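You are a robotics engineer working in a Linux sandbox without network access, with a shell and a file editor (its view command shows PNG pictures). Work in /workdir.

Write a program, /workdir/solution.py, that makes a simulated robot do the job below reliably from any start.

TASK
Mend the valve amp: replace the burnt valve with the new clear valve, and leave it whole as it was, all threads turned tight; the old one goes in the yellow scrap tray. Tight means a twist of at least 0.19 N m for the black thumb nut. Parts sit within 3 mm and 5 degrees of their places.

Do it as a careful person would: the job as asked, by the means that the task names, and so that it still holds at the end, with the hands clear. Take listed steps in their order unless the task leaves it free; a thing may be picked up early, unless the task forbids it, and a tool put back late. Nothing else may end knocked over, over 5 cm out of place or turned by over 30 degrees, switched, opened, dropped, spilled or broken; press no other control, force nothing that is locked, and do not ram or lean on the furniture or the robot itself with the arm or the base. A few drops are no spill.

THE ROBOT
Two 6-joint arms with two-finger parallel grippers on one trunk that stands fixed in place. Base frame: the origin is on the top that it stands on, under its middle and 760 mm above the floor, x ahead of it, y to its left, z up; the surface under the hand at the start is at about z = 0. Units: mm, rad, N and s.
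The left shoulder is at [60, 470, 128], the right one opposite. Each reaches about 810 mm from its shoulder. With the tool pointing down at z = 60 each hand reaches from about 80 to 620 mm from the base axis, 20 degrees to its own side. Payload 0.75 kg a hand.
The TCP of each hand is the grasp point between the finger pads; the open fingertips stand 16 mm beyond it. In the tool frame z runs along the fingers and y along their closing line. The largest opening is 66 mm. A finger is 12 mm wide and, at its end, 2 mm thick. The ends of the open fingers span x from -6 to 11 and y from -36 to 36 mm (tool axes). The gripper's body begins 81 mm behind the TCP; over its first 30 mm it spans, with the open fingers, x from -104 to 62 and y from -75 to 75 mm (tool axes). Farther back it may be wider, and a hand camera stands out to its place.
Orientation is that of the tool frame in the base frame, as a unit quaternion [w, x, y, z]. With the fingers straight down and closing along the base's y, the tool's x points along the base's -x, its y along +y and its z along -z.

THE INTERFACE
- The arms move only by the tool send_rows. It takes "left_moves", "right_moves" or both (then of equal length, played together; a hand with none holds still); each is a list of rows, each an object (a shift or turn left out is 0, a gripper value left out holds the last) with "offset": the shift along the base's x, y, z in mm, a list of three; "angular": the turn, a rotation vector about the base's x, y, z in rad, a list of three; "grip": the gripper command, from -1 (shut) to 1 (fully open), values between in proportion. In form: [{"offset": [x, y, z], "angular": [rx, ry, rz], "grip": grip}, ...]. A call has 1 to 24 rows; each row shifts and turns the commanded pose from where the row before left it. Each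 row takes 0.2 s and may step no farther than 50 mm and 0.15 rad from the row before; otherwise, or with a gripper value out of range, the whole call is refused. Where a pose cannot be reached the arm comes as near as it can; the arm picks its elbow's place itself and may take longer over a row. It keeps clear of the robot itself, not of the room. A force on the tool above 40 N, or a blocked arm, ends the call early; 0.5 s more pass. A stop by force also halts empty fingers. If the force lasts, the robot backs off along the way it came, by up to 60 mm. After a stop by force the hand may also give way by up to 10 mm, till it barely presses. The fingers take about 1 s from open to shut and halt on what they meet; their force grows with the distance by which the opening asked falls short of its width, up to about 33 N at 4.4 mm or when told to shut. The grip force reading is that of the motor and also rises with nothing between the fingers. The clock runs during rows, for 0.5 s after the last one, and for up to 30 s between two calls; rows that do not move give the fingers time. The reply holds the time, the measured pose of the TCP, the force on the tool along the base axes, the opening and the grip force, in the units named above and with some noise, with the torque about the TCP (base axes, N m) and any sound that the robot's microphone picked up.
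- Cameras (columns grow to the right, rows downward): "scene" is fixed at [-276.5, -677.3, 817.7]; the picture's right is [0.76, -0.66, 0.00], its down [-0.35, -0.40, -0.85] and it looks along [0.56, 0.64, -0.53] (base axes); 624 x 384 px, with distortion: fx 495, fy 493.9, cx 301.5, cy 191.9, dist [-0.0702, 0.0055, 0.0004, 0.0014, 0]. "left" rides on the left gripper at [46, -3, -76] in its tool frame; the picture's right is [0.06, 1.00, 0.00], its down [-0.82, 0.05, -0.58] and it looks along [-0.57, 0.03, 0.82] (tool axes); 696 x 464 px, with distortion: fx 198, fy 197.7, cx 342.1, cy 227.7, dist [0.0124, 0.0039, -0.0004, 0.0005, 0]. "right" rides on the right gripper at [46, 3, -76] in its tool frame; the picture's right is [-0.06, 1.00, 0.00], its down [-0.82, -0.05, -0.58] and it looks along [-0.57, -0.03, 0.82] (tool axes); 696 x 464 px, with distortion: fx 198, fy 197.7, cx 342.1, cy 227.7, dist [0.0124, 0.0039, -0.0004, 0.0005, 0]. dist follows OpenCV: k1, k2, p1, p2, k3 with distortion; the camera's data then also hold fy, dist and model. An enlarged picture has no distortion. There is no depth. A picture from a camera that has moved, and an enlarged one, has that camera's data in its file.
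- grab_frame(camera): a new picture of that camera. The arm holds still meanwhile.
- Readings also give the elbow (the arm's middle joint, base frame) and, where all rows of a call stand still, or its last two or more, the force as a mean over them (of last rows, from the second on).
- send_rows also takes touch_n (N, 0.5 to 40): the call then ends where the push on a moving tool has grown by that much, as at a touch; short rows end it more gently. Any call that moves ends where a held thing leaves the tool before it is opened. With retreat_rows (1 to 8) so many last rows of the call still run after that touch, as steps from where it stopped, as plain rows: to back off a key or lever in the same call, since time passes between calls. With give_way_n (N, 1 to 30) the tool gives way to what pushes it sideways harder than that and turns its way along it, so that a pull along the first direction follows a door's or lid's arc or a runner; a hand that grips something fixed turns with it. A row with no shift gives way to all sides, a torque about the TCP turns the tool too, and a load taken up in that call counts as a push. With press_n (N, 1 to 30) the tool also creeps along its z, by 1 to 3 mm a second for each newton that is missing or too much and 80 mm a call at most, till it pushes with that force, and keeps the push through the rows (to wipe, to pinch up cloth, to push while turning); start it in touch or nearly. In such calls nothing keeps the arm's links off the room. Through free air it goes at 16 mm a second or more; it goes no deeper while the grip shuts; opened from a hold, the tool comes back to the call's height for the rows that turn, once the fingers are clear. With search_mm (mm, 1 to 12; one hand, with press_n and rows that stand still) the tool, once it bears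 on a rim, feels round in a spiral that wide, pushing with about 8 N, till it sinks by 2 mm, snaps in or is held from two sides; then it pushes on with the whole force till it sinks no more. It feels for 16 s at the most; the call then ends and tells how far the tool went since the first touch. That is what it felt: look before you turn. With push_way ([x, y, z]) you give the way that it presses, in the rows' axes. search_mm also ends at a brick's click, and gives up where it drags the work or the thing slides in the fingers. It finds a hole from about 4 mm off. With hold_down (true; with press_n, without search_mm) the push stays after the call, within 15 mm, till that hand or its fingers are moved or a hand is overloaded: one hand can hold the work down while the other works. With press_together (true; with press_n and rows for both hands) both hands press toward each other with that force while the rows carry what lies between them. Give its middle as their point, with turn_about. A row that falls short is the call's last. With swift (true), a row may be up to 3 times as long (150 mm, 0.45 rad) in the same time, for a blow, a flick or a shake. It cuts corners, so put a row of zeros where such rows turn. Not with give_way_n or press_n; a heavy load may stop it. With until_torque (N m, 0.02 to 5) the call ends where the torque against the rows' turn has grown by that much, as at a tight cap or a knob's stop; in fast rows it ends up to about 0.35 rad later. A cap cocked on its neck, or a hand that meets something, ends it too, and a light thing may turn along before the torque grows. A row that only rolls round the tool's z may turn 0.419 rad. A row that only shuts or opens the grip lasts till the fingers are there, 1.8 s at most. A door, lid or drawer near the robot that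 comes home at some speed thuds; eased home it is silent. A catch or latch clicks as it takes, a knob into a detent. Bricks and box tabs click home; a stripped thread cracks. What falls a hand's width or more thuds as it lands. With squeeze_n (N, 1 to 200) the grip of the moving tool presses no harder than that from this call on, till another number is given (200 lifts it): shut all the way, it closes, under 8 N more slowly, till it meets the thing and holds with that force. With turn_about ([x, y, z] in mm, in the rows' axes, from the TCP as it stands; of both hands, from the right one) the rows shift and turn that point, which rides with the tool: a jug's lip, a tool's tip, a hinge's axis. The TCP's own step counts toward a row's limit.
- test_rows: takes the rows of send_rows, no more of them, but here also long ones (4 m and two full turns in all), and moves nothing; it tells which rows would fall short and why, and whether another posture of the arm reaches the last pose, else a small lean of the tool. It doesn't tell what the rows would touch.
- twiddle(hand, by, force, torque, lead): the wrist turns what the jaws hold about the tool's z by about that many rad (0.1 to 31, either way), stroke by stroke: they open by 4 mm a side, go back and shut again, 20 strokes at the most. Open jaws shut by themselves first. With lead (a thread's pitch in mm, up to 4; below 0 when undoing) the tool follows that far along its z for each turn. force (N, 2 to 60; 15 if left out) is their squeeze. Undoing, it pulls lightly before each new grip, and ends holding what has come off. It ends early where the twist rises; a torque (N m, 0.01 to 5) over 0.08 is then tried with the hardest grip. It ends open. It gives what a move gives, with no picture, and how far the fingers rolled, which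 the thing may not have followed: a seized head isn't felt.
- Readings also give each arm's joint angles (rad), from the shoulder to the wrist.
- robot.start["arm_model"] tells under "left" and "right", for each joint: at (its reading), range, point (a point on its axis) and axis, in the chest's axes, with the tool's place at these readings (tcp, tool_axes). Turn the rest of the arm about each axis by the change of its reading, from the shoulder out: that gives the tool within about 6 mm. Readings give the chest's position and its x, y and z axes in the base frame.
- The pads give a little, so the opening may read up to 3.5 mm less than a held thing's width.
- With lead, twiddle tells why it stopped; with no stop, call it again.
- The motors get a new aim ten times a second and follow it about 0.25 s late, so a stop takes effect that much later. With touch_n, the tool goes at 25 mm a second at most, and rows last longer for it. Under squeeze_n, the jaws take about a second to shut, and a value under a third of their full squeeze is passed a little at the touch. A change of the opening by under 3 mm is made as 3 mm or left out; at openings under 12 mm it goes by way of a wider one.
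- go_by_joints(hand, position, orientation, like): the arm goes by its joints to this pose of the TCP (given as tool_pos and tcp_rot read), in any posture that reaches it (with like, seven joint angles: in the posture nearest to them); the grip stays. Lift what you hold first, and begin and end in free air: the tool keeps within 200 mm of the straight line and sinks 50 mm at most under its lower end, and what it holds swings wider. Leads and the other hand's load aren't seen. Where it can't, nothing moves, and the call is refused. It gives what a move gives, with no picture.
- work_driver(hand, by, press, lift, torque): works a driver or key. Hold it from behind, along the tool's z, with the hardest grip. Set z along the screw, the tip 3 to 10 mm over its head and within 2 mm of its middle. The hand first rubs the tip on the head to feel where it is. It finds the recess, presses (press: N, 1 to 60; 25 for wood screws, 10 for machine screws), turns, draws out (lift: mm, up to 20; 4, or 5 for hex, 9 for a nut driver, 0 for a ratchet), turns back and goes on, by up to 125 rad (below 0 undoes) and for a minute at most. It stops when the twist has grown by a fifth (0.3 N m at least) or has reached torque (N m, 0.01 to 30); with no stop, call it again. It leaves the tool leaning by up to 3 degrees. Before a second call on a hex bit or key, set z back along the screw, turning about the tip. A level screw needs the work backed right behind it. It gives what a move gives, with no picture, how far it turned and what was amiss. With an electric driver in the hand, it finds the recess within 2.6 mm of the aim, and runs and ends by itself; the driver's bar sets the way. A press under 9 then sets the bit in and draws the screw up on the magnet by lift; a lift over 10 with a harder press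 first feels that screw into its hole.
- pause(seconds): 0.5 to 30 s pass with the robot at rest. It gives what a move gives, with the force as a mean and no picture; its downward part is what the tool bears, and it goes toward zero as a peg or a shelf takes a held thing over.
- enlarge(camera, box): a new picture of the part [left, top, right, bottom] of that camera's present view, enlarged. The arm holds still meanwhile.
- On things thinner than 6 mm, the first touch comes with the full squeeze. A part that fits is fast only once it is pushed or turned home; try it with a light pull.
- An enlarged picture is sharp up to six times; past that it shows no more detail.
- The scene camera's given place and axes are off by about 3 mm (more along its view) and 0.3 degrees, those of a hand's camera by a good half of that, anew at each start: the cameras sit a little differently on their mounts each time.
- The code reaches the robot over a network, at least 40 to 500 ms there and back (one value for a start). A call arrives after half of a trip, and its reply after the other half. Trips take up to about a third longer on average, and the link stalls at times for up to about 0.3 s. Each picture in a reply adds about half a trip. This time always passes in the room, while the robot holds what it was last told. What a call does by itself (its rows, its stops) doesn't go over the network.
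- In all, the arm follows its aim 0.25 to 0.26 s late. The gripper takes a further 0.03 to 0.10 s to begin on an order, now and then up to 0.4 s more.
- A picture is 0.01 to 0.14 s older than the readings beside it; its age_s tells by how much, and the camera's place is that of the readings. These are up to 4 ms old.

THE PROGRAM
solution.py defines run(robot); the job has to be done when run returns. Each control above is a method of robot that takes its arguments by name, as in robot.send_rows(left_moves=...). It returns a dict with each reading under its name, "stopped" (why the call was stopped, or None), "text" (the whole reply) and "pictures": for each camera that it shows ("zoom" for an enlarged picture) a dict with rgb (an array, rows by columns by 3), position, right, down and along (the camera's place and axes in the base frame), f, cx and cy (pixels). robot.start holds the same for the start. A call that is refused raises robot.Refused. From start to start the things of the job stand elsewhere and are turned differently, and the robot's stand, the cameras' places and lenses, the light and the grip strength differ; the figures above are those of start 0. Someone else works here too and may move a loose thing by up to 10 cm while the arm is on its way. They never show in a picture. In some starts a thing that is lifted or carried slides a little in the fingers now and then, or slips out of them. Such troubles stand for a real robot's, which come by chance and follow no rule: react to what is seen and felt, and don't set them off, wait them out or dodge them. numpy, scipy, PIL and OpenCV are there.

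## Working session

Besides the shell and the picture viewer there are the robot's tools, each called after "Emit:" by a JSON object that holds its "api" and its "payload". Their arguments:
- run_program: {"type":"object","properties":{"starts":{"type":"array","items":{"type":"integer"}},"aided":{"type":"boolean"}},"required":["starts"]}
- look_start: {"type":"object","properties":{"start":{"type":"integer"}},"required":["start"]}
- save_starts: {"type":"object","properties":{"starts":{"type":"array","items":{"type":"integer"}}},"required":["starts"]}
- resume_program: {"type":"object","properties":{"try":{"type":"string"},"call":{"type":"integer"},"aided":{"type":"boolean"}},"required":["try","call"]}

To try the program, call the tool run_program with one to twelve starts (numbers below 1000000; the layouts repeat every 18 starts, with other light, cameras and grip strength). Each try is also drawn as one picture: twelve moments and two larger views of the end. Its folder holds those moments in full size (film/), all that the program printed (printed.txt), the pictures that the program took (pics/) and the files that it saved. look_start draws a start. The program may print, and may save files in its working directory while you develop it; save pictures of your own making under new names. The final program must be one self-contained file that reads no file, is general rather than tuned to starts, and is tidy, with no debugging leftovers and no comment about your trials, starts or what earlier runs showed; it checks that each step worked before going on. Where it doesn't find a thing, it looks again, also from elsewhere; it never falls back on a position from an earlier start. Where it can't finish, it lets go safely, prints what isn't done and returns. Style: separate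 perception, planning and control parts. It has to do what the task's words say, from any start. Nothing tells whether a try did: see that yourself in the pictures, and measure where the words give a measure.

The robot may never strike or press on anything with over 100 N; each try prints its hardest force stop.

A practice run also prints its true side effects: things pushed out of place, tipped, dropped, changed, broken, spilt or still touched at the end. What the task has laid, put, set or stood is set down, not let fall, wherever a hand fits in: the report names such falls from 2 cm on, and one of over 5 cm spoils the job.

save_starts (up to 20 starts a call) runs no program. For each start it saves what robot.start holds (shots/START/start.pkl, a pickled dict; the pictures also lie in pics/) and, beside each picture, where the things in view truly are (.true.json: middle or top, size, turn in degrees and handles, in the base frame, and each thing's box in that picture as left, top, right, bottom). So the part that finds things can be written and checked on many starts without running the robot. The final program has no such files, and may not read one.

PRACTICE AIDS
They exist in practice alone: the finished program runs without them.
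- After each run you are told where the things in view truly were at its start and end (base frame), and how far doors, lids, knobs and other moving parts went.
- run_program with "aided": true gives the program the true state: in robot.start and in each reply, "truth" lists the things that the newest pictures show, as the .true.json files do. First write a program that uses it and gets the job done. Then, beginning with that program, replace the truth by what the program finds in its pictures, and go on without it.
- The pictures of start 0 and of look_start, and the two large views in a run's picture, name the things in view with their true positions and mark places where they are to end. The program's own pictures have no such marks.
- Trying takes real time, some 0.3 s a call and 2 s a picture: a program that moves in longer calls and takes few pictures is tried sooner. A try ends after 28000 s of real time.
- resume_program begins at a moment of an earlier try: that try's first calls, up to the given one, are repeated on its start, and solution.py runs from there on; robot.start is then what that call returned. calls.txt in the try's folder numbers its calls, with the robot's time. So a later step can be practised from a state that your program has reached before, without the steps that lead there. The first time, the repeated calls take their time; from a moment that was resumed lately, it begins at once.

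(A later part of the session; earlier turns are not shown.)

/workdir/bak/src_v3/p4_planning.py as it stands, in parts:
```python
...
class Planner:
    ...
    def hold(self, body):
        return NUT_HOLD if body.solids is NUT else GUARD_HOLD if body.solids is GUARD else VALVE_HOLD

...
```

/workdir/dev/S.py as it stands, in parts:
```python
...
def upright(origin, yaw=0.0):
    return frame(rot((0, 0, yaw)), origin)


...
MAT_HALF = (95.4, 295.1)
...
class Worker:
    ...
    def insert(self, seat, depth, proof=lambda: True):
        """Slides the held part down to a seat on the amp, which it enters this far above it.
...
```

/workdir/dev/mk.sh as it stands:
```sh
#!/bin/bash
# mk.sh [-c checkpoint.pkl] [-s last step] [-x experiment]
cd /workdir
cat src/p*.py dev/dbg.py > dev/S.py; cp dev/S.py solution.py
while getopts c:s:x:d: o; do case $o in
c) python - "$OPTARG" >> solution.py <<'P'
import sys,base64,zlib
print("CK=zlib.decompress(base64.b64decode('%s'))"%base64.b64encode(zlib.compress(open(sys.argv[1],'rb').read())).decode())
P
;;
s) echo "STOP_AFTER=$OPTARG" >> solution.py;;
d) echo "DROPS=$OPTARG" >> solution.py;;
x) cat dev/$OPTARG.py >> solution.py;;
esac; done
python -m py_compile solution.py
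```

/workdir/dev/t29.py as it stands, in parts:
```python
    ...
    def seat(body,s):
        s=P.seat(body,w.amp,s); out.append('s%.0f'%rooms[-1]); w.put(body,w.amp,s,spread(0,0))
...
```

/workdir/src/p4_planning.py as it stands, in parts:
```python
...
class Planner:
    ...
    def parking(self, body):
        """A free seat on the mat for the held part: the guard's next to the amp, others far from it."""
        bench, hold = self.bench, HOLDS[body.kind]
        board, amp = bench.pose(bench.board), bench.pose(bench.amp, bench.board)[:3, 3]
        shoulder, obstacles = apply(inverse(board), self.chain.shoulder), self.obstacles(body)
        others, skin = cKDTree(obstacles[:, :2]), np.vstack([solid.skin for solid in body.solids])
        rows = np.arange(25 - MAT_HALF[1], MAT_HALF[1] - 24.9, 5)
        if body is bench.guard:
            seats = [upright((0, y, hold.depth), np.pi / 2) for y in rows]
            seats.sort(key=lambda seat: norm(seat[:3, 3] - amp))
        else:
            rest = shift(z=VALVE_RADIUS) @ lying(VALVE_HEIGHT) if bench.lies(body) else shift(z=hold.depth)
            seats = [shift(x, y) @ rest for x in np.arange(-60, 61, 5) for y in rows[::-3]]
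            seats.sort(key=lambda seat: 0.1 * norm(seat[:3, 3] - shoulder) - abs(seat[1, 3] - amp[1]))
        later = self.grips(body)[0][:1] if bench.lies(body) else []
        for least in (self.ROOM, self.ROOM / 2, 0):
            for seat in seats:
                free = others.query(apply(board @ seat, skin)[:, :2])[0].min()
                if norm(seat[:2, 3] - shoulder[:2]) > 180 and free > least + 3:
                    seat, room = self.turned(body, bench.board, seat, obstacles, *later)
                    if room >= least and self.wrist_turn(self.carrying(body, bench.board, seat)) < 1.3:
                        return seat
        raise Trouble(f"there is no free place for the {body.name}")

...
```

```bash
cd /workdir && cat src/p3_search.py
```

```text
class Plan:
    """A level slice of the room around a point, as one picture shows it."""

    def __init__(self, picture, camera, centre, reach, cell, blocked=None):
        steps = np.arange(-reach, reach + 0.1, cell)
        self.cell, self.points = cell, centre + np.stack(np.meshgrid(steps, steps, [0.0]), -1)[:, :, 0]
        seen = apply(inverse(camera @ picture.lens), self.points)
        self.pixels = picture.project(seen).astype(np.float32)
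        self.valid = picture.shows(seen, 0)
        if blocked:
            self.valid[self.valid.copy()] = ~blocked(self.points[self.valid])

    def of(self, image):
        values = cv2.remap(image.astype(np.float32), self.pixels[..., 0], self.pixels[..., 1], cv2.INTER_LINEAR)
        return values * self.valid

    def within(self, pose, half):
        return np.all(abs(apply(inverse(pose), self.points)[..., :2]) < half, axis=-1)

    def find(self, values, half, band, count=1):
        """The best places for a rectangle (or a disc, given one radius) high in value, with a low band round it."""
        size = int((norm(half) + band) / self.cell)
        grid = np.stack(np.meshgrid(*[np.arange(-size, size + 1) * self.cell] * 2), -1)
        yaws = np.arange(0, np.pi, 3 * DEG) if len(half) == 2 else [0.0]
        scores = []
        for yaw in yaws:
            local = abs(grid @ rot((0, 0, yaw))[:2, :2]) if len(half) == 2 else norm(grid, axis=-1, keepdims=True)
            outside = (local - half).max(-1)
            kernel = ((outside < 0) * 2.0 - (outside < band)) / (outside < 0).sum()
            scores.append(cv2.filter2D(values.astype(np.float32), -1, kernel, borderType=cv2.BORDER_CONSTANT))
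        turns, best = np.argmax(scores, axis=0), np.max(scores, axis=0)
        places = []
        for _ in range(count):
            at = np.unravel_index(np.argmax(best), best.shape)
            places.append((float(best[at]), upright(self.points[at], yaws[turns[at]])))
            best[norm(self.points - self.points[at], axis=-1) < 1.7 * max(half)] = -np.inf
        return places


def by_score(rated):
    """The items of (score, item) pairs, best first."""
    return [item for _, item in sorted(rated, key=lambda pair: -pair[0])]


def find_mats(picture, camera, blocked=None):
    """The scores and poses, up to a half turn, of what looks like a blue mat with something red on it."""
    plan, over = (Plan(picture, camera, (300, 0, MAT_HEIGHT + z), 750, 6, blocked) for z in (0, CHASSIS_HEIGHT))
    red = over.of(picture.mask("red"))
    return [(score, pose) for score, pose in plan.find(plan.of(picture.mask("blue")), MAT_HALF, 60, 3)
            if score > 0.08 and red[over.within(pose, np.subtract(MAT_HALF, 20))].mean() > 0.02]


class Sign:
    """How a loose part shows from above: as a patch of a colour, so far over its support.

    The part has one of the given poses on that patch, shifted by up to reach. It counts as found
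    where the given share of its outline lies on edges, in a picture with the given zoom.
    """

    def __init__(self, colour, half, height, poses, reach, doubt, share, zoom=3.0):
        self.colour, self.half, self.height = colour, half, height
        self.poses, self.reach, self.doubt, self.share, self.zoom = poses, reach, doubt, share, zoom


def lying(length, yaw=0.0, slope=0.0):
    """The pose of a round part that lies with its middle at the origin, or with one end propped up from there."""
    middle = upright((0, 0, 0.45 * length * abs(slope)), yaw)
    return middle @ frame(rot((0, slope - np.pi / 2, 0))) @ shift(z=-length / 2)


FALLEN_NUTS = [shift(z=-8.0), *(raised(lying(NUT_HEIGHT, yaw * DEG), NUT_RADIUS - 8.0) for yaw in range(0, 360, 15))]
FALLEN_VALVES = [lying(VALVE_HEIGHT, yaw * DEG, slope * DEG) @ shift(z=18)
                 for yaw in range(0, 360, 8) for slope in (-22, 0, 22, 42)]
SIGNS = {
    "nut": Sign("dark", (NUT_RADIUS + 3,), 8.0, FALLEN_NUTS, 7.5, spread(2.5, 3, 4), 0.66, 5.5),
    "guard": Sign("grey", GUARD_HALF, GUARD_DEPTH, [shift()], 6, spread(4, 6, 8, 4), 0.68),
    "valve": Sign("dark", (VALVE_RADIUS + 3,), VALVE_RADIUS, FALLEN_VALVES, 21, (5, 2, 3, 4 * DEG, 10 * DEG, 0), 0.54),
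}


class Bench(World):
    """The world of this job: a board with the amp, a spare valve and the scrap tray on it."""

    GRIP_PLAY = np.array([0.4, 0, 1.0, 0, 0.6 * DEG, 0])

    def __init__(self, chain, mount):
        super().__init__(chain, mount)
        self.board, self.amp = self.add("board", BOARD), self.add("amp", AMP)
        self.guard, self.tray = self.add("guard", GUARD), self.add("tray", TRAY)
        self.nuts = [self.add("thumb nut", NUT) for _ in STUDS]
        self.valves = [self.add("fitted valve", VALVE) for _ in SOCKETS]
        self.spare = self.add("new valve", CLEAR_VALVE)
        self.taken_from = None

    @property
    def held(self):
        return next((body for body in self.parts if body.parent is self.hand), None)

    def take(self, body):
        """From now on the part goes with the hand, midway between the fingers."""
        self.taken_from, seat = (body.parent, self.pose(body, body.parent)), self.pose(body, self.hand)
        seat[1, 3] = seat[1, 2] * (seat[:3, 2] @ seat[:3, 3])
        self.put(body, self.hand, seat, spread(0.2, 0.5, 0.4, 0.5 * (body is self.guard)))

    def lose(self, body):
        """Gives a part up for lost. What is left of its estimate is the place where it last rested."""
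        body.last_seen = self.middle(body)
        rest = self.taken_from if body is self.held else (body.parent, self.pose(body, body.parent))
        self.put(body, *rest, spread(0, 0))
        body.located = False

    def lies(self, body):
        return tilt_of(self.pose(body)) > 45 * DEG

    def middle(self, body, on=None):
        return apply(self.pose(body, on), (0, 0, VALVE_HEIGHT / 2 * (body.kind == "valve")))

    def offset(self, body, seat):
        """How far a part lies beside and over a seat on the amp, and by how much it is turned from it."""
        pose = inverse(seat) @ self.pose(body, self.amp)
        turn = norm(rotvec(pose[:3, :3])) if body is self.guard else tilt_of(pose)
        return norm(pose[:2, 3]), pose[2, 3], turn

    def sits(self, body, seat, height):
        """Whether a part is on a seat of the amp, or at most so far over it."""
        beside, over, turn = self.offset(body, seat)
        return body is not self.held and beside < 4 and over < height and turn < 10 * DEG

    def in_tray(self, body):
        middle = self.middle(body, self.tray)
        return body is not self.held and np.all(abs(middle[:2]) < np.subtract(TRAY_HALF, 15)) and middle[2] < 28

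    def blocked(self, picture, by_parts=False):
        """A test for the points that the fingers hide in the present view, and the parts too if asked."""
        layout = self.layout(self.state)
        if by_parts:
            return lambda points: Fit(self, picture).hidden(points, layout, margin=2.0)
        return lambda points: self.behind_fingers(apply(inverse(layout[self.camera][0]), points))

    def plan(self, picture, centre, reach, cell, by_parts=False):
        return Plan(picture, self.pose(self.camera), centre, reach, cell, self.blocked(picture, by_parts))

    def update(self, picture):
        """Follows all located parts in a new picture."""
        for body in (self.board, self.amp):
            self.loosen(body, spread(0.15, 0, 0, 0.03))
        if self.guard.parent is self.amp:
            self.loosen(self.guard, spread(0.6, 0, 0, 0.25))
        if self.held:
            play = twist_map(inverse(self.held.seat)) * self.GRIP_PLAY
            self.cov[self.held.slot, self.held.slot] += play @ play.T
        fit = self.check_slide(self.check_hand(Fit(self, picture).track()))
        fit.accept()
        if self.guard.located and self.guard.parent is not self.amp:
            self.count_slots(picture)
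        return fit

    def check_hand(self, fit):
        """The fit, or a clearly better one that has the hand farther off its expected place."""
        before, (count, share) = self.snapshot(), fit.agreement(self.board, self.amp)
        if count > 40 and share < 0.6:
            self.loosen(self.hand, 5 * self.HAND_ERROR)
            freer = Fit(self, fit.picture).track()
            if freer.agreement(self.board, self.amp)[1] > 0.75:
                return freer
            self.restore(before)
        return fit

    def check_slide(self, fit):
        """The fit, or a clearly better one that has the held part slid along the fingers."""
        before, body = self.snapshot(), self.held
        if body and not fit.shows(body, 0.8):
            seat, doubt = self.pose(body, self.hand), spread(0.2, 1.5, 0.4, 0.5 * (body is self.guard))
            guesses = [[(body, self.hand, raised(seat, way), doubt)] for way in (-3, 2, 5, 8)]
            share, slid = fit.agreement(body)[1], self.choose(fit.picture, guesses, [body])
            if slid.shows(body, share + 0.12):
                return slid
            self.restore(before)
        return fit

    def count_slots(self, picture):
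        """The guard also fits a picture when it is placed whole slots off; this moves it to where it fits best."""
        seat, rated = self.guard.seat, []
        for slots in range(-3, 4):
            self.guard.seat, fit = seat @ shift(y=slots * SLOT_PITCH), Fit(self, picture)
            fit.match(2)
            rated.append((fit.score(self.guard) + 5 * (slots == 0), self.guard.seat))
        self.guard.seat = by_score(rated)[0]

    def choose(self, picture, guesses, judged):
        """Tries each guess, a list of arguments for put, and keeps the one that fits the picture best."""
        before, trials = self.snapshot(), []
        for guess in guesses:
            self.restore(before)
            for placing in guess:
                self.put(*placing)
            fit = Fit(self, picture).track()
            trials.append((fit.score(*judged), (fit, self.snapshot())))
        fit, best = by_score(trials)[0]
        self.restore(best)
        return fit

    def mats(self, picture):
        return by_score(find_mats(picture, self.pose(self.camera), self.blocked(picture)))

    def find_amp(self, picture, mat):
        """The pose of the red chassis on or at this mat, up to a half turn, or None."""
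        plan = self.plan(picture, mat[:3, 3] + CHASSIS_HEIGHT * UP, 420, 3)
        red = plan.of(picture.mask("red")) * plan.within(mat, np.add(MAT_HALF, 30))
        score, pose = plan.find(red, CHASSIS_HALF, 25)[0]
        return raised(pose, -CHASSIS_HEIGHT) if score > 0.08 else None

    def untouched(self):
        """The placings of all parts as they are before the repair."""
        return [(self.guard, self.amp, shift(*GUARD_AT, GUARD_HEIGHT), spread(0.5, 0.05, 0.05, 0.25)),
                (self.spare, self.board, shift(*BLOCK_AT, BLOCK_HEIGHT), spread(0.5, 0.1)),
                *((nut, self.amp, shift(*at, GUARD_HEIGHT), spread(0.1, 0.1)) for nut, at in zip(self.nuts, STUDS)),
                *((valve, self.amp, shift(*at, SOCKET_HEIGHT), spread(0.1, 0.2, 0.3))
                  for valve, at in zip(self.valves, SOCKETS))]

    def discover(self, picture):
        """Locates the board and the amp in a view from above. True if they are seen beyond doubt."""
        if self.amp.located:
            fit = Fit(self, picture).track()
            if fit.shows(BOARD[0], 0.65) and fit.shows(AMP[0], 0.65):
                fit.accept()
                return True
        parts = [] if self.amp.located else self.untouched()
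        turns = [upright((0, 0, 0), yaw) for yaw in (0, np.pi)]
        for mat in self.mats(picture):
            amp, before = self.find_amp(picture, mat), self.snapshot()
            if amp is None:
                continue
            guesses = [[(self.board, None, mat @ first, spread(30, 2, 0.1, 4)),
                        (self.amp, self.board, inverse(mat @ first) @ amp @ second, spread(12, 0.1, 0.03, 3)), *parts]
                       for first in turns for second in turns]
            fit = self.choose(picture, guesses, self.bodies)
            if fit.shows(self.board, 0.65) and fit.shows(self.amp) and (not parts or fit.shows(self.guard, 0.6)):
                fit.accept()
                return True
            self.restore(before)
        return False

    def on_board(self, pose):
        """A pose at the mat's height as a seat on the board, lowered to the table where it is beside the mat."""
        seat = inverse(self.pose(self.board)) @ pose
        return seat if np.all(abs(seat[:2, 3]) < np.add(MAT_HALF, 5)) else raised(seat, -MAT_HEIGHT)

    def tray_colour(self, picture, plan):
        """Where a plan has the tray's colour. Off the mat, only a pure yellow tells it from wood."""
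        pale = picture.mask("warm") | picture.mask("glaring") & ~picture.mask("blue")
        return np.where(plan.within(self.pose(self.board), MAT_HALF), plan.of(pale), plan.of(picture.mask("yellow")))

    def find_tray(self, picture):
        """Locates the tray, if most of it is in view."""
        self.tray.located, board = False, self.pose(self.board)
        plan = self.plan(picture, board[:3, 3] + 15 * UP, 440, 3.5, by_parts=True)
        yellow = self.tray_colour(picture, plan) * plan.within(board, np.add(MAT_HALF, 130))
        score, pose = plan.find(yellow + 0.5 * ~plan.valid, TRAY_HALF, 20)[0]
        if score > 0.47:
            self.put(self.tray, self.board, self.on_board(raised(pose, -15)), spread(0, 0))
        return self.tray.located

    def tray_floor(self, picture):
        """The shares of the tray's floor, as far as it is in view, that are yellow and that something dark covers."""
        tray = self.pose(self.tray)
        plan = self.plan(picture, tray[:3, 3] + (TRAY_HEIGHT + 3) * UP, 70, 2, by_parts=True)
        floor = plan.within(tray, np.subtract(TRAY_HALF, 6)) & plan.valid
        if not floor.any():
            return 0.0, 0.0
        light = plan.of(picture.rgb.max(-1))[floor]
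        return self.tray_colour(picture, plan)[floor].mean(), np.mean(light < 0.35 * np.percentile(light, 70))

    def supports(self, body):
        """The level tops that a loose part may lie on, each with its half size."""
        tops = [(self.board, shift(-60), np.add(MAT_HALF, (90, 150))),
                (self.amp, shift(z=CHASSIS_HEIGHT), CHASSIS_HALF), (self.guard, shift(), GUARD_HALF)]
        if body is self.guard:
            tops = [tops[0], (self.amp, shift(z=GUARD_HEIGHT - GUARD_DEPTH), np.add(CHASSIS_HALF, 30))]
        return [(top, self.pose(top) @ at, half) for top, at, half in tops if top.located and top is not self.held]

    def patches(self, body, picture):
        """The patches of a picture that are likeliest to be a lost part, as poses on the board."""
        sign, rated = SIGNS[body.kind], []
        mask, hidden = picture.mask(sign.colour), self.blocked(picture, by_parts=True)
        for top, surface, half in self.supports(body):
            plan = self.plan(picture, surface[:3, 3] + sign.height * UP, max(half) + max(sign.half) + 20, 2.5)
            for score, patch in plan.find(plan.of(mask), sign.half, 6, 40):
                point = patch[:3, 3]
                if score > 0.15 and np.all(abs(apply(inverse(surface), point)[:2]) < half) and not hidden(point[None]):
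                    seat = self.on_board(patch) if top is self.board else inverse(self.pose(self.board)) @ patch
                    rated.append((score - norm((point - body.last_seen)[:2]) / 1000, seat))
        return by_score(rated)[:4]

    def recognise(self, body, patch, picture):
        """Locates a lost part, if a close picture shows it at this patch."""
        sign, before, rated = SIGNS[body.kind], self.snapshot(), []
        for pose in sign.poses:
            self.put(body, self.board, patch @ pose, sign.doubt)
            contrast, way = Fit(self, picture).slide(body, sign.reach)
            rated.append((contrast, shift(*way @ self.pose(self.board)[:3, :3]) @ body.seat))
        self.restore(before)
        return self.confirm([(body, self.board, seat, sign.doubt) for seat in by_score(rated)[:3]], picture, sign.share)

    def recall(self, body, picture):
        """Locates a lost part, if a close picture shows it where it last rested."""
        return self.confirm([(body, body.parent, body.seat, spread(2, 2, 2, 2 * (body is self.guard)))], picture, 0.58)

    def confirm(self, placings, picture, share):
        body, before = placings[0][0], self.snapshot()
        fit = self.choose(picture, [[placing] for placing in placings], [body])
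        mixed_up = body.kind == "valve" and self.lies(body) and self.sooty(picture, body) == (body is self.spare)
        if fit.shows(body, share) and fit.agreement(body)[0] > 40 and not mixed_up:
            fit.accept()
        else:
            self.restore(before)
        return body.located

    def light_on(self, picture, body, points):
        """The logarithm of the brightness at a grid of points on a part."""
        pose = inverse(self.pose(self.camera) @ picture.lens) @ self.pose(body)
        return CUES["light"](picture.colours(picture.project(apply(pose, points))))

    def gloss(self, picture, valve):
        """How strongly the top of a valve mirrors the room: a good valve's does, a burnt one's is dull."""
        dome = [lathe([(radius, VALVE_HEIGHT - 0.03 * radius ** 2)]) for radius in np.arange(3, 12.1, 0.5)]
        light = self.light_on(picture, valve, dome)
        return float(np.mean(abs(light[2:] - light[:-2])) + np.mean(abs(light - np.roll(light, 1, axis=1))))

    def sooty(self, picture, valve):
        """Whether a lying valve is much darker at its waist than at its top, as a burnt one is."""
        light = self.light_on(picture, valve, [[(13, y, z + d) for y in range(-6, 7) for d in range(-4, 5)]
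                                               for z in (32, 56)])
        waist, top = np.median(light, axis=1)
        return waist < top - 0.45
```

```bash
cd /workdir && cat src/p3_perception.py; cat dev/t29.py; cat dev/dbg.py; cat dev/l3.sh; cat dev/ed.py
```

```text
# ======================================================================================
# Perception
# ======================================================================================

def brightness(rgb):
    return rgb.sum(-1) + 45.0


CUES = {
    "blue": lambda c: 3 * (c[..., 2] - c[..., 0]) / brightness(c),
    "warm": lambda c: 3 * (c[..., 0] - c[..., 2]) / brightness(c),
    "red": lambda c: 3 * (c[..., 0] - (c[..., 1] + c[..., 2]) / 2) / brightness(c),
    "light": lambda c: np.log(brightness(c)),
    "dark": lambda c: -np.log(brightness(c)),
}


def hue_within(centre, width, least_saturation, least_value):
    return lambda h, s, v: (abs(wrap(h - centre, 360)) < width) & (s > least_saturation) & (v > least_value)


COLOURS = {
    "red": hue_within(0, 13, 0.4, 0.1),
    "blue": hue_within(210, 30, 0.2, 0.08),
    "warm": hue_within(45, 23, 0.1, 0.15),
    "yellow": hue_within(56, 10, 0.45, 0.3),
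    "glaring": lambda h, s, v: v > 0.9,
    "grey": lambda h, s, v: s * v < 0.22 * v + 0.03,
    "dark": lambda h, s, v: v < 0.65 * cv2.morphologyEx(v, cv2.MORPH_CLOSE, np.ones((35, 35), np.uint8)),
}


class Picture:
    """One picture with its lens. Points are given in the camera's own frame."""

    def __init__(self, data):
        self.rgb = np.asarray(data["rgb"], np.float32)
        self.size = np.array(self.rgb.shape[1::-1])
        self.focal = np.array([data["f"], data.get("fy", data["f"])])
        self.centre = np.array([data["cx"], data["cy"]])
        self.dist = np.array(data.get("dist", np.zeros(5)), float)
        self.pose = axes_frame([data["right"], data["down"], data["along"]], data["position"])
        self.lens = np.eye(4)

    def project(self, points):
        depth = np.maximum(points[..., 2], 1.0)
        x, y = points[..., 0] / depth, points[..., 1] / depth
        k1, k2, p1, p2, k3 = self.dist
        r2 = np.minimum(x * x + y * y, 6.0)
        gain = 1 + r2 * (k1 + r2 * (k2 + r2 * k3))
        bent = np.stack([x * gain + 2 * p1 * x * y + p2 * (r2 + 2 * x * x),
                         y * gain + 2 * p2 * x * y + p1 * (r2 + 2 * y * y)], -1)
        return bent * self.focal + self.centre

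    def shows(self, points, border=4):
        pixels = self.project(points)
        inside = np.all((pixels > border) & (pixels < self.size - 1 - border), axis=-1)
        return inside & (points[..., 2] > 15)

    def colours(self, pixels):
        pixels = pixels.astype(np.float32)
        return cv2.remap(self.rgb, pixels[..., 0], pixels[..., 1], cv2.INTER_LINEAR,
                         borderMode=cv2.BORDER_REPLICATE)

    def mask(self, colour):
        """Where the picture has this colour."""
        smooth = cv2.GaussianBlur(self.rgb, (0, 0), 0.8) / 255
        return COLOURS[colour](*cv2.split(cv2.cvtColor(smooth, cv2.COLOR_RGB2HSV)))

    def find_edges(self, pixels, normals, cue, reach):
        """Searches along each outward normal; gives the way to the best edge, and its strength."""
        steps = np.arange(-reach - 4, reach + 4.01, 0.5)
        lines = pixels[:, None] + steps[:, None] * normals[:, None]
        along = normals[:, None, ::-1] * (-1, 1)
        profile = sum(self.colours(lines + k * along) for k in (-1, 0, 1)) / 3
        change = 2 * gaussian_filter1d(profile, 1.5, axis=1, order=1)
        if cue == "any":
            strength = 1.7 * norm(change, axis=2) / gaussian_filter1d(brightness(profile), 3, axis=1)
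        else:
            strength = -2 * gaussian_filter1d(CUES[cue](profile), 2, axis=1, order=1)
        rows = np.arange(len(pixels))
        best = 8 + np.argmax((strength * np.exp(-0.35 * (steps / reach) ** 2))[:, 8:-8], axis=1)
        slope = np.einsum("nsc,nc->ns", change, profile[rows, best + 4] - profile[rows, best - 4])
        near = best[:, None] + np.arange(-3, 4)
        peak = near[rows, np.argmax(slope[rows[:, None], near], axis=1)]
        before, at, after = (slope[rows, peak + k] for k in (-1, 0, 1))
        fraction = np.clip(0.5 * (before - after) / np.minimum(before - 2 * at + after, -1e-6), -1, 1)
        return steps[peak] + 0.5 * fraction, strength[rows, best]


class Body:
    """A rigid thing whose pose is estimated, relative to the thing that carries it."""

    def __init__(self, name, solids, slot):
        self.name, self.kind, self.solids, self.slot = name, name.split()[-1], solids, slot
        self.parent, self.seat, self.located, self.last_seen = None, np.eye(4), False, np.zeros(3)


class World:
    """One Kalman filter over the arm's reading errors, the camera's mount and all parts' poses."""

    JOINT_ERROR = np.array([1.5, 1.5, 1.5, 2.5, 2.5, 3.0]) * DEG
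    HAND_ERROR = np.array([0.7, 0.7, 0.7, 0.4 * DEG, 0.4 * DEG, 0.4 * DEG])
    MOUNT_ERROR = np.array([1.2, 1.2, 1.2, 0.2 * DEG, 0.2 * DEG, 0.2 * DEG])

    def __init__(self, chain, mount):
        self.chain, self.joints, self.opening = chain, chain.zero, 66.0
        self.roll = mount[0, 0]
        self.state, self.cov = np.zeros(6), np.diag(self.JOINT_ERROR ** 2)
        self.bodies = []
        self.hand, self.camera = self.add("hand", []), self.add("camera", [])
        self.put(self.hand, None, np.eye(4), self.HAND_ERROR)
        self.put(self.camera, self.hand, mount, self.MOUNT_ERROR)

    def add(self, name, solids):
        body = Body(name, solids, slice(len(self.state), len(self.state) + 6))
        self.state, self.cov = np.pad(self.state, (0, 6)), np.pad(self.cov, (0, 6))
        self.bodies.append(body)
        return body

    @property
    def parts(self):
        return [body for body in self.bodies if body.solids and body.located]

    def put(self, body, parent, seat, doubt):
        """Starts a body's estimate anew, at this pose on this parent."""
        body.parent, body.seat, body.located = parent, seat, True
        self.state[body.slot] = self.cov[body.slot] = self.cov[:, body.slot] = 0
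        self.loosen(body, doubt)

    def loosen(self, body, doubt):
        self.cov[body.slot, body.slot] += np.diag(np.square(doubt))

    def snapshot(self):
        return self.state.copy(), self.cov.copy(), [(body.parent, body.seat, body.located) for body in self.bodies]

    def restore(self, snapshot):
        self.state, self.cov = snapshot[0].copy(), snapshot[1].copy()
        for body, placing in zip(self.bodies, snapshot[2]):
            body.parent, body.seat, body.located = placing

    def follow(self, joints, opening):
        """Takes new joint readings; what was known of the hand's local error fades as it moves."""
        kept, slot = np.exp(-norm(joints - self.joints) / 0.3), self.hand.slot
        self.joints, self.opening = joints, opening
        self.state[slot] *= kept
        self.cov[slot] *= kept
        self.cov[:, slot] *= kept
        self.loosen(self.hand, self.HAND_ERROR * np.sqrt(1 - kept ** 2))

    def layout(self, state):
        """Each body's pose, and how it moves with the state."""
        result = {None: (np.eye(4), np.zeros((6, len(state))))}

        def place(body):
            if body not in result:
                base, sway = place(body.parent)
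                sway = sway.copy()
                if body is self.hand:
                    base, sway[:, :6] = self.chain.forward(self.joints + state[:6])
                pose = base @ body.seat @ small(state[body.slot])
                sway[:, body.slot] = twist_map(frame((base @ body.seat)[:3, :3], pose[:3, 3]))
                result[body] = pose, sway
            return result[body]

        for body in self.bodies:
            place(body)
        return result

    def pose(self, body, on=None):
        layout = self.layout(self.state)
        return inverse(layout[on][0]) @ layout[body][0]

    def joints_for(self, pose, near):
        """The joint readings at which the hand truly has this pose, or None."""
        offsets = self.state[:6]
        joints = self.chain.solve(pose @ inverse(small(self.state[self.hand.slot])), near + offsets)
        return None if joints is None else joints - offsets

    def behind_fingers(self, points):
        """Which points (camera frame) lie behind the fingers, at their present opening."""
        x, y = np.moveaxis(points[..., :2] / np.maximum(points[..., 2:], 1.0), -1, 0)
        across, down = abs(x + self.roll * y), y - self.roll * x + 0.228
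        tip = self.opening * 0.0052
        return (down > -0.04 + 0.08 * (across - tip)) & (across > tip * (1 + 1.08 * np.maximum(down, 0)) - 0.035)


class Edges:
    """Points on a solid's outline (in its body's frame), and where the picture shows them."""

    def __init__(self, body, solid, points, pixels, normals, found):
        self.body, self.solid, self.points = body, solid, points
        self.pixels, self.normals, self.found = pixels, normals, found


class Fit:
    """Brings the outlines of the parts onto the edges in a picture of the hand's camera."""

    SPACING = 6.0

    def __init__(self, world, picture):
        self.world, self.picture = world, picture
        self.state, self.cov, self.edges = world.state, world.cov, []

    def outline(self, solid, to_view):
        """Evenly spread points of a solid's silhouette, with their pixels and outward normals."""
        corners = apply(to_view, solid.points)
        if corners[:, 2].max() < 15:
            return None
        eye = inverse(to_view)[:3, 3]
        towards = solid.points - eye
        if solid.planes is None:
            if eye[2] < solid.points[0, 2] + 1:
                return None
            axis = np.array([0, 0, -1.0])
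        else:
            axis = -solid.planes[np.argmax(solid.planes @ np.r_[eye, 1]), :3]
        if (towards @ axis).min() < 1:
            return None
        side = np.cross(axis, np.eye(3)[np.argmin(abs(axis))])
        flat = towards @ np.column_stack([side, np.cross(axis, side)]) / (towards @ axis)[:, None]
        ring = solid.points[ConvexHull(flat).vertices]
        ring = np.vstack([ring, ring[:1]])
        run = np.r_[0, np.cumsum(norm(np.diff(ring, axis=0), axis=1))]
        depth = max(norm(towards, axis=1).min(), 60.0)
        count = int(np.clip(run[-1] * self.picture.focal[0] / depth / self.SPACING, 12, 260))
        at = (np.arange(count) + 0.5) * run[-1] / count
        points, ahead, behind = (np.column_stack([np.interp(at + d, run, c, period=run[-1]) for c in ring.T])
                                 for d in (0, 0.4 * run[-1] / count, -0.4 * run[-1] / count))
        straight = norm(ahead - behind, axis=1) > 0.77 * run[-1] / count
        keep = straight & self.picture.shows(apply(to_view, points))
        pixels, ahead, behind = (self.picture.project(apply(to_view, p[keep])) for p in (points, ahead, behind))
        normals = (ahead - behind)[:, ::-1] * (1, -1)
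        return points[keep], pixels, normals / (norm(normals, axis=1, keepdims=True) + 1e-9)

    def hidden(self, points, layout, margin=0.0):
        """Which of these points (base frame) the fingers or other solids hide from the camera."""
        camera = layout[self.world.camera][0]
        result = self.world.behind_fingers(apply(inverse(camera), points))
        for body in self.world.parts:
            to_body = inverse(layout[body][0])
            eye, ends = apply(to_body, camera[:3, 3]), apply(to_body, points)
            length = norm(ends - eye, axis=1)
            for solid in body.solids:
                if solid.planes is None or not solid.opaque:
                    continue
                height = solid.planes @ np.r_[eye, 1] - margin
                rate = (ends - eye) @ solid.planes[:, :3].T
                cross = -height / np.where(abs(rate) < 1e-9, 1e-9, rate)
                enters = np.where(rate < 0, cross, 0).max(1)
                leaves = np.where(rate >= 0, cross, np.inf).min(1)
                result |= (enters < leaves) & (enters < 1 - (1.5 + 2 * margin) / length)
        return result

    def visible(self, solids):
        """What is in view of the outlines of these (body, solid) pairs: body, solid, points, pixels, normals."""
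        layout = self.world.layout(self.state)
        to_camera = inverse(layout[self.world.camera][0] @ self.picture.lens)
        drawn = [(body, solid, self.outline(solid, to_camera @ layout[body][0])) for body, solid in solids]
        drawn = [(body, solid, outline) for body, solid, outline in drawn if outline and len(outline[0])]
        if not drawn:
            return []
        points = [apply(layout[body][0], outline[0]) for body, _, outline in drawn]
        seen = np.split(~self.hidden(np.vstack(points), layout), np.cumsum([len(each) for each in points])[:-1])
        return [(body, solid, *(values[keep] for values in outline))
                for (body, solid, outline), keep in zip(drawn, seen) if keep.any()]

    def match(self, reach):
        """Looks for the edges of all solids that can't be mistaken within this reach (pixels)."""
        layout, solids = self.world.layout(self.state), []
        for body in self.world.parts:
            for solid in body.solids:
                depth = norm(apply(layout[body][0], solid.points.mean(0)) - layout[self.world.camera][0][:3, 3])
                if solid.cue and reach <= max(2.5, solid.clear * self.picture.focal[0] / depth):
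                    solids.append((body, solid))
        self.edges = []
        for body, solid, points, pixels, normals in self.visible(solids):
            way, strength = self.picture.find_edges(pixels, normals, solid.cue, reach)
            self.edges.append(Edges(body, solid, points, pixels + way[:, None] * normals, normals, strength > 0.04))

    def slide(self, body, reach):
        """Shifts a body's outline sideways by up to reach mm. Gives the best contrast along it, and that shift."""
        steps = np.arange(-reach, reach + 0.1, 1.5)
        shifts = np.stack(np.meshgrid(steps, steps, [0.0]), -1).reshape(-1, 3)
        to_camera = inverse(self.world.pose(self.world.camera) @ self.picture.lens)
        total, count = np.zeros(len(shifts)), 20
        for _, solid, points, _, normals in self.visible([(body, solid) for solid in body.solids if solid.cue]):
            pixels = self.picture.project(apply(to_camera, apply(self.world.pose(body), points) + shifts[:, None]))
            across = normals * self.picture.focal[0] / 300
            inner, outer = self.picture.colours(pixels - across), self.picture.colours(pixels + across)
            contrast = (1.7 * norm(inner - outer, axis=-1) / brightness((inner + outer) / 2) if solid.cue == "any"
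                        else CUES[solid.cue](inner) - CUES[solid.cue](outer))
            total, count = total + np.clip(contrast, 0, 0.4).sum(1), count + len(points)
        return total.max() / count, shifts[np.argmax(total)]

    def misfit(self, edges, layout):
        """The misfit in pixels, its change with the state, and the misfit that is to be expected."""
        (pose, sway), (camera, camera_sway) = layout[edges.body], layout[self.world.camera]
        camera = camera @ self.picture.lens
        points = apply(pose, edges.points)
        seen = apply(inverse(camera), points)
        error = np.sum((self.picture.project(seen) - edges.pixels) * edges.normals, axis=1)
        scale = self.picture.focal[0] / seen[:, 2:]
        pull = scale * np.column_stack([edges.normals, -np.sum(edges.normals * seen[:, :2], axis=1) / seen[:, 2]])
        pull = pull @ camera[:3, :3].T
        slope = np.hstack([pull, np.cross(points, pull)]) @ (sway - camera_sway)
        return error, slope, np.hypot(0.35, 0.15 * norm(pull, axis=1))

    def solve(self, reach):
        prior, cov = self.world.state, self.world.cov
        for _ in range(4 if self.edges else 0):
            layout = self.world.layout(self.state)
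            error, slope, noise = map(np.concatenate, zip(*(self.misfit(e, layout) for e in self.edges)))
            noise = np.maximum(noise, reach / 8)
            weight = np.concatenate([e.found for e in self.edges]) / (1 + (error / noise) ** 2) / (3 * noise) ** 2
            information = slope.T @ (slope * weight[:, None])
            self.cov = np.linalg.solve(np.eye(len(prior)) + cov @ information, cov)
            self.state = prior + self.cov @ (slope.T @ (weight * (slope @ (self.state - prior) - error)))

    def doubt(self):
        """The angle by which the least certain part may lie off its expected place in the view."""
        layout, angles = self.world.layout(self.state), [1.2 * DEG]
        camera, camera_sway = layout[self.world.camera]
        for body in self.world.parts:
            pose, sway = layout[body]
            sway, way = sway - camera_sway, pose[:3, 3] - camera[:3, 3]
            sway = np.cross((sway[:3] + np.cross(sway[3:].T, pose[:3, 3]).T).T, way / (way @ way))
            angles.append(2 * np.sqrt(np.trace(sway.T @ self.cov @ sway)))
        return min(max(angles), 6 * DEG)

    def track(self):
        """Fits from coarse to fine."""
        reach = self.doubt() * self.picture.focal[0]
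        while True:
            self.match(max(round(reach), 2))
            self.solve(reach)
            if reach < 1.5:
                return self
            reach *= 0.55

    def agreement(self, *things):
        """How many outline points of these bodies or solids are in view, and the share that lies on edges."""
        layout, good = self.world.layout(self.state), [np.zeros(0)]
        for edges in self.edges:
            if edges.body in things or edges.solid in things:
                error, _, noise = self.misfit(edges, layout)
                good.append(edges.found & (abs(error) < 2 * noise))
        good = np.concatenate(good)
        return len(good), good.sum() / max(len(good), 1)

    def shows(self, thing, share=0.55):
        count, good = self.agreement(thing)
        return count >= 12 and good >= share

    def score(self, *bodies):
        count, good = self.agreement(*bodies)
        return count * (good - 0.4)

    def accept(self):
        self.world.state, self.world.cov = self.state.copy(), (self.cov + self.cov.T) / 2
import sys,glob; sys.path.insert(0,'dev'); from S import *
# main-flow plans under shifts of the amp / board
best=Planner.best; rooms=[]
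def b(s,*a): r=best(s,*a); rooms.append(r[1]); return r
Planner.best=b
def flow(da,db=(0,0,0)):
    job=loads(open('runs/044_start203/ck005.pkl','rb').read())['job']; w=job.bench; P=job.planner; out=[]
    w.amp.seat=upright((*da[:2],0),da[2]*DEG)@w.amp.seat; w.board.seat=shift(*db[:2])@w.board.seat@upright((0,0,0),db[2]*DEG)
    def take(body,*goals):
        rooms.clear(); g=P.grip(body,*goals); assert g is not None,('no grip',body.name,rooms)
        out.append('%s r%.0f y%.0f%s'%(short(body,w),max(rooms),yaw_of(g)/DEG,' LEAN'*int(tilt_of(g)>.1))); w.put(body,w.hand,inverse(g),spread(0,0))
    def park(body):
        s=P.parking(body); out.append(fm(s[:2,3],0)); w.put(body,w.board,s,spread(0,0))
    def seat(body,s):
        s=P.seat(body,w.amp,s); out.append('s%.0f'%rooms[-1]); w.put(body,w.amp,s,spread(0,0))
    t=time.time()
    try:
        for body in(*w.nuts,w.guard): take(body); park(body)
        v=w.valves[0]; take(v); p=P.laying(v,apply(w.pose(w.tray),4*UP)); out.append('lay %.0f/%.0f'%(tilt_of(p[0])/DEG,yaw_of(p[0])/DEG)); w.put(v,None,np.eye(4),spread(0,0)); v.located=False
        s=shift(*SOCKETS[0],SOCKET_HEIGHT); take(w.spare,w.pose(w.amp)@s); w.put(w.spare,w.amp,s,spread(0,0))
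        take(w.guard); seat(w.guard,shift(*GUARD_AT,GUARD_HEIGHT))
        for i in(0,1): take(w.nuts[i]); seat(w.nuts[i],job.nut_seat(i,6))
    except (Trouble,AssertionError) as e: out.append('FAIL %s'%e)
    print(da,db,' '.join(out),'%.0fs'%(time.time()-t),flush=True)
for da in[(0,0,0),(30,-4,-2),(-50,0,10),(0,100,0),(0,60,15),(30,40,-15),(0,-35,0),(-100,0,0),(-70,70,0),(-70,-30,0)]: flow(da)
for db in[(-100,0,0),(0,-60,0),(0,100,0),(-50,50,10),(20,-40,-5)]: flow((0,0,0),db)


# ---------------------------------------------------------------- development only
import pickle, base64, zlib, time, io, traceback
from PIL import Image
np.set_printoptions(precision=2,suppress=True,linewidth=170)
class Log:
    f=None; n=0; truth=None; job=None; save=True
def log(*a):
    if Log.f is None: Log.f=open('log.txt','w')
    print(*a,file=Log.f,flush=True)
def six(T): return np.r_[T[:3,3],np.degrees(rotvec(T[:3,:3]))]
def tsix(T): return np.r_[T[:3,3],np.degrees(rotvec(T[:3,:3]@pointing_down((0,0,0),yaw_of(T))[:3,:3].T))[:2],np.degrees(yaw_of(T))]
def dsix(d): return np.r_[d[:3],np.degrees(d[3:])]
def fm(v,p=1): return '['+' '.join(('%.*f'%(p,x)) for x in v)+']'
class Spy:
    def __init__(s,robot,first=0): s.r=robot; s.start=robot.start; s.Refused=robot.Refused; Log.n=first; Log.truth=robot.start.get('truth')
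    def __getattr__(s,name):
        f=getattr(s.r,name)
        def call(**k):
            r=f(**k); Log.n+=1
            if r.get('truth'): Log.truth=r['truth']
            if name not in('grab_frame','enlarge'):
                side='right' if 'right_moves' in k or k.get('hand')=='right' else 'left'
                rows=k.get(side+'_moves'); a=name
                if rows:
                    a='%dr %s %.2f'%(len(rows),fm(np.sum([w.get('offset',[0,0,0]) for w in rows],0)),np.sum([w.get('angular',[0,0,0]) for w in rows],0)[2])
                    if 'grip' in rows[0]: a+=' g%.0f'%((rows[0]['grip']+1)*33)
                    a+=''.join(' %s=%s'%(x,y) for x,y in k.items() if not x.endswith('_moves'))
                log('#%d'%Log.n,a,'t',r.get('t'),'p',fm(r[side+'_tool_pos']),'J6 %.3f'%r[side+'_joint angles'][6],'F',fm(r[side+'_wrist_force']),'T',fm(r[side+'_torque'],2),'op',r.get(side+'_opening'),r.get(side+'_grip_force'),
                    ('STOP '+r['stopped'][:110]) if r['stopped'] else '',{x:y for x,y in r.items() if x not in KNOWN and not x.startswith(('left_','right_','left joints','right joints','stopped'))} or '')
            return r
        return call
KNOWN={'stopped','text','t','chest position','chest axes','pictures','truth','taken'}
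def draw(fit,fn=None,k=1):
    im=np.clip(fit.picture.rgb,0,255).astype(np.uint8)
    if k!=1: im=cv2.resize(im,None,fx=k,fy=k,interpolation=cv2.INTER_CUBIC)
    lay=fit.world.layout(fit.state)
    for e in fit.edges:
        err,_,noise=fit.misfit(e,lay); uv=e.pixels+err[:,None]*e.normals
        for a,g in zip(uv,e.found&(abs(err)<2*noise)):
            x,y=np.round((a+.5)*k-.5).astype(int); im[max(y,0):y+2,max(x,0):x+2]=(0,255,0) if g else (255,0,255)
    if fn: Image.fromarray(im).save(fn)
    return im
G=globals()
class Pk(pickle.Pickler):
    def persistent_id(s,o):
        if isinstance(o,Spy): return '@robot'
        if isinstance(o,type) and G.get(o.__name__) is o and o.__module__==Body.__module__: return o.__name__
        for n in('BOARD','AMP','GUARD','NUT','VALVE','CLEAR_VALVE','TRAY'):
            if o is G[n]: return n
def dumps(o):
    b=io.BytesIO(); Pk(b).dump(o); return b.getvalue()
def loads(data,robot=None):
    class U(pickle.Unpickler):
        def persistent_load(s,n): return robot if n=='@robot' else G[n]
    d=U(io.BytesIO(data)).load(); w=d['world'] if 'world' in d else d['job'].bench
    for b in w.bodies: b.kind=b.name.split()[-1]; b.last_seen=getattr(b,'last_seen',np.zeros(3))
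    w.spare.solids=CLEAR_VALVE
    if 'job' in d: d['job'].__dict__.setdefault('strays',[]); d['job'].arm.__dict__.setdefault('shut',False)
    return d
def save_look(world,pic,tag=''):
    if not Log.save: return
    name='L%03d%s'%(Log.n,tag)
    Image.fromarray(pic.rgb.astype(np.uint8)).save(name+'.png',compress_level=1)
    open(name+'.pkl','wb').write(dumps(dict(world=world,truth=Log.truth,pic={k:v for k,v in pic.__dict__.items() if k!='rgb'})))
def load_look(name):
    d=loads(open(name+'.pkl','rb').read()); p=Picture.__new__(Picture); p.__dict__.update(d['pic']); p.rgb=np.array(Image.open(name+'.png').convert('RGB'),np.float32); p.truth=d['truth']
    return d['world'],p
def checkpoint(job,step):
    a=job.arm; r,w=a.reply,getattr(a,'whole',None); a.reply={k:v for k,v in r.items() if k!='pictures'}; a.whole=None
    open('ck%03d.pkl'%Log.n,'wb').write(dumps(dict(job=job,n=Log.n,step=step))); a.reply,a.whole=r,w
def short(b,w): return {'thumb nut':'nut%d'%(b is w.nuts[1]),'fitted valve':'v%d'%(b is w.valves[1]),'burnt valve':'burnt','new valve':'new'}.get(b.name,b.name)
def truth(*names):
    for t in (Log.truth or []):
        if any(n in t['name'] for n in names): log('   T',t['name'],t.get('centre',t.get('top')),t.get('yaw'),t.get('tilt'))
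def instrument():
    def after(cls,name,report,before=None):
        f=getattr(cls,name)
        def g(s,*a,**k):
            m=before(s,*a) if before else None
            r=f(s,*a,**k); report(s,m,r,*a); return r
        setattr(cls,name,g)
    def pre(w,pic,*a):
        save_look(w,pic); return w.pose(w.hand,w.amp)
    def post(w,h0,fit,pic):
        held=[b for b in w.parts if b.parent is w.hand]
        log('#%d look'%Log.n,' '.join('%s:%d/%.2f'%(short(b,w),*fit.agreement(b)) for b in w.parts if fit.agreement(b)[0]>7),'| hand',fm(tsix(w.pose(w.hand,w.amp))),'corr',fm(dsix(gap(h0,w.pose(w.hand,w.amp)))),
            *(('| held',fm(six(w.pose(held[0],w.amp))),'grip',fm(tsix(w.pose(w.hand,held[0])))) if held else ()))
        if held:
            p=w.pose(held[0])[:3,3]; c=[t for t in (Log.truth or []) if held[0].name.split()[-1] in t['name'] and 'centre' in t and 'amp' not in t['name']]
            if c: t=min(c,key=lambda t: norm(np.array(t['centre'][:2])-p[:2])); log('   T',t['name'],t['centre'],t['yaw'],t['tilt'])
    after(Bench,'update',post,pre)
    after(Bench,'discover',lambda w,m,r,p: log('   discover',r,fm(six(w.pose(w.board))),fm(six(w.pose(w.amp,w.board))),fm(np.degrees(w.state[:6]))),lambda w,p: save_look(w,p,'d'))
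    after(Bench,'find_tray',lambda w,m,r,p: log('   tray',r,fm(six(w.pose(w.tray,w.board)))))
    after(Bench,'gloss',lambda w,m,r,p,v: log('   gloss',short(v,w),r),lambda w,p,v: save_look(w,p,'g'))
    after(Bench,'tray_floor',lambda w,m,r,p: log('   tray_floor',r),lambda w,p: save_look(w,p,'t'))
    after(Bench,'patches',lambda w,m,r,b,p: log('   patches',short(b,w),[fm((w.pose(w.board)@x)[:3,3],0) for x in r]),lambda w,b,p: save_look(w,p,'s'))
    after(Bench,'confirm',lambda w,m,r,pl,p,sh: r and (log('   confirm',r,fm(six(w.pose(pl[0][0]))),'mid',fm(w.middle(pl[0][0]))),truth(pl[0][0].name.split()[-1])),lambda w,pl,p,sh: save_look(w,p,'c'))
    after(Fit,'shows',lambda f,m,r,b,*a: r or b is f.world.held or log('   not shown',short(b,f.world),'%d/%.2f'%f.agreement(b)))
    after(Arm,'settle',lambda a,m,r,goal,tol,tip=(0,0,0),*k: log('   settled',fm(dsix(gap(a.pose,goal))),'beside %.2f'%a.fine_steps(goal,tip)[3],'sag',fm(a.friction.state[:,0]*1e3,0),'play',fm(a.friction.state[:,1]*1e3,0)))
    after(Arm,'send',lambda a,m,r,*k: a.lag() is None or log('      lag',fm(a.lag()*1e3,0)))
    after(Arm,'bear',lambda a,m,r,line,force: log('   bear',force,fm(dsix(gap(a.pose,line)))))
    after(Bench,'offset',lambda w,m,r,b,seat: log('   offset',short(b,w),'%.1f %.1f %.1f'%(r[0],r[1],r[2]/DEG)))
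    for n in('travel','reach','lift','release','park','insert','regrip','retreat','survey','spot','lay','let_go','stand_up','topple'):
        for cls in(Worker,Job):
            if n in cls.__dict__: after(cls,n,lambda *a: None,lambda *a,n=n: log('-',n))
    after(Job,'turn_nut',lambda j,m,r,*a: log('   turned %.3f twist %.2f'%(r,j.arm.twist)))
    go=Worker.go
    def dropping(s,*corners):
        b=s.bench.held
        if b and Log.step in DROPS:
            kind,amount=DROPS.pop(Log.step); arm=s.arm; log('** TEST',kind,amount)
            if kind=='drop': arm.glide(raised(arm.pose,amount),10)
            if kind=='mid': go(s,*corners[:-2],moved(s.planner.over(arm.pose),gap(s.planner.over(arm.pose),s.planner.over(corners[-1]))*amount))
            arm.grip(arm.opening+14); arm.call('pause',seconds=1.5); arm.grip(0); s.check_hold()
        return go(s,*corners)
    Worker.go=dropping
    steps=Job.steps
    def numbered(job):
        Log.job=job
        def wrap_step(i,name,f):
            def g():
                log('== STEP',i,name,'call',Log.n); checkpoint(job,i); Log.step=i
                if i>STOP_AFTER: raise SystemError('stop')
                try: f()
                except Trouble as e: log('!! TROUBLE',type(e).__name__,e); raise
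            return g
        return [(n,wrap_step(i,n,f)) for i,(n,f) in enumerate(steps(job))][Log.first:]
    Job.steps=numbered
Log.first=0; Log.step=-1; DROPS={}; STOP_AFTER=99; CK=None; EXPERIMENT=None
plain_run=run
def run(robot):
    instrument(); t0=time.process_time()
    if CK:
        spy=Spy(robot); d=loads(CK,spy); Log.n=d['n']; Log.first=d['step']; job=d['job']
        if 'left_tool_pos' in robot.start: job.arm.reply=robot.start
        Job.__new__=lambda cls,r: job; Job.__init__=lambda s,r: None
    else: spy=Spy(robot)
    try:
        if EXPERIMENT: EXPERIMENT(job if CK else Job(spy))
        else: plain_run(spy)
    except SystemError: pass
    except Exception: log(traceback.format_exc()); print(traceback.format_exc()[-600:])
    log('cpu',time.process_time()-t0)
#!/bin/bash
# l3.sh RUN : very compact log
bash /workdir/dev/l2.sh $1 400 | sed 's/ \(board\|amp\|v0\|v1\):[0-9]*\/[0-9.]*//g; s/ t [0-9.]* p/ p/; s/ op / /; s/sag \[.*//' | grep -v "^- \(travel\|spot\|regrip\)\|bear \|turned\|^ offset" | cut -c1-${2:-200}
def sub(f,a,b):
    f='/workdir/'+f; s=open(f).read(); assert s.count(a)==1,(f,a,s.count(a)); open(f,'w').write(s.replace(a,b))
def between(f,a,b,new):
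    f='/workdir/'+f; s=open(f).read(); i=s.index(a); j=s.index(b,i) if b else len(s); open(f,'w').write(s[:i]+new+s[j:])
```

```bash
cd /workdir && cp -r src bak/src_v5 && python - <<'E'
import sys; sys.path.insert(0,'dev'); from ed import *
sub('src/p4_planning.py','''            seats = [upright((0, y, hold.depth), np.pi / 2) for y in rows]
            seats.sort(key=lambda seat: norm(seat[:3, 3] - amp))
''','''            rows = sorted(rows, key=lambda y: abs(y - amp[1]))
            seats = [upright((0, y, hold.depth), yaw) for yaw in np.radians([90, 75, 105]) for y in rows
                     if abs(y) + 80 * abs(np.cos(yaw)) < MAT_HALF[1] - 24]
''')
sub('src/p4_planning.py','for least in (self.ROOM, self.ROOM / 2, 0):','for least in (self.ROOM, self.ROOM / 2, 2):')
E
bash dev/mk.sh && python dev/t29.py
```

```text
(0, 0, 0) (0, 0, 0) nut0 r5 y-60 [-45 270] nut1 r5 y-45 [-5 270] guard r12 y-90 [0 190] v0 r12 y-60 lay 20/-97 new r12 y-60 guard r12 y-90 s12 nut0 r12 y-60 s11 nut1 r12 y-45 s11 0s
(30, -4, -2) (0, 0, 0) nut0 r5 y-60 [-45 270] nut1 r5 y-45 [-5 270] guard r12 y-90 [0 185] v0 r12 y-60 lay 20/-97 new r12 y-60 guard r12 y-90 s12 nut0 r12 y-60 s11 nut1 r12 y-45 s11 1s
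(-50, 0, 10) (0, 0, 0) nut0 r5 y-75 [-45 270] nut1 r5 y-75 [-5 270] guard r12 y-90 [0 200] v0 r12 y-75 lay 20/-97 new r12 y-75 guard r12 y-90 s12 nut0 r12 y-75 s11 nut1 r12 y-75 s11 1s
(0, 100, 0) (0, 0, 0) nut0 r5 y-60 [25 -150] nut1 r5 y-30 [-60 -120] guard r12 y-90 [0 -80] v0 r12 y-60 lay 20/-97 new r12 y-60 guard r6 y-90 s12 nut0 r12 y-60 s11 nut1 r12 y-30 s11 3s
(0, 60, 15) (0, 0, 0) nut0 r5 y-75 [-45 270] nut1 r5 y-60 [-5 270] guard r12 y-90 FAIL there is no free place for the guard 3s
(30, 40, -15) (0, 0, 0) nut0 r5 y-45 [-45 270] nut1 r5 y-15 [-5 270] guard r12 y-90 FAIL there is no free place for the guard 3s
(0, -35, 0) (0, 0, 0) nut0 r5 y-60 [-45 270] nut1 r5 y-45 [-5 270] guard r12 y-90 [0 155] v0 r12 y-60 lay 20/-52 new r11 y-75 guard r12 y-90 s12 nut0 r12 y-60 s11 nut1 r12 y-45 s11 1s
(-100, 0, 0) (0, 0, 0) nut0 r5 y-75 [-45 270] nut1 r5 y-60 [-5 270] guard r12 y-90 [0 190] v0 r12 y-75 lay 20/-97 new r12 y-75 guard r12 y-90 s12 nut0 r12 y-75 s11 nut1 r12 y-60 s11 1s
(-70, 70, 0) (0, 0, 0) nut0 r5 y-75 [-45 270] nut1 r5 y-45 [-5 270] guard r12 y-90 [0 -110] v0 r12 y-60 lay 20/-97 new r12 y-75 guard r10 y-90 s12 nut0 r12 y-75 s11 nut1 r12 y-45 s11 3s
(-70, -30, 0) (0, 0, 0) nut0 r5 y-75 [-45 270] nut1 r5 y-60 [-5 270] guard r12 y-90 [0 160] v0 r12 y-75 lay 20/-97 new r12 y-75 guard r12 y-90 s12 nut0 r12 y-75 s11 nut1 r12 y-60 s11 1s
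(0, 0, 0) (-100, 0, 0) nut0 r5 y-75 [50 255] nut1 r5 y-60 [-60 -270] guard r12 y-90 [0 180] v0 r12 y-75 lay 20/-91 new r12 y-75 guard r5 y-90 s12 nut0 r12 y-75 s11 nut1 r12 y-90 LEAN s10 1s
(0, 0, 0) (0, -60, 0) nut0 r5 y-60 [-60 270] nut1 r5 y-60 [-20 270] guard r12 y-90 [0 190] v0 r12 y-60 lay 40/-114 FAIL ('no grip', 'new valve', [-inf]) 1s
(0, 0, 0) (0, 100, 0) nut0 r5 y-60 [-45 270] nut1 r5 y-30 [-5 270] guard r12 y-90 [0 190] v0 r12 y-60 lay 20/-92 new r12 y-60 guard r12 y-90 s12 nut0 r12 y-60 s11 nut1 r12 y-30 s11 1s
(0, 0, 0) (-50, 50, 10) nut0 r5 y-75 [-60 -270] nut1 r5 y-60 [55 225] guard r12 y-90 FAIL there is no free place for the guard 1s
(0, 0, 0) (20, -40, -5) nut0 r5 y-60 [-60 270] nut1 r5 y-45 [-20 270] guard r12 y-90 [0 190] v0 r12 y-60 lay 30/-98 new r12 y-60 guard r12 y-90 s12 nut0 r12 y-60 s11 nut1 r12 y-45 s11 1s
```

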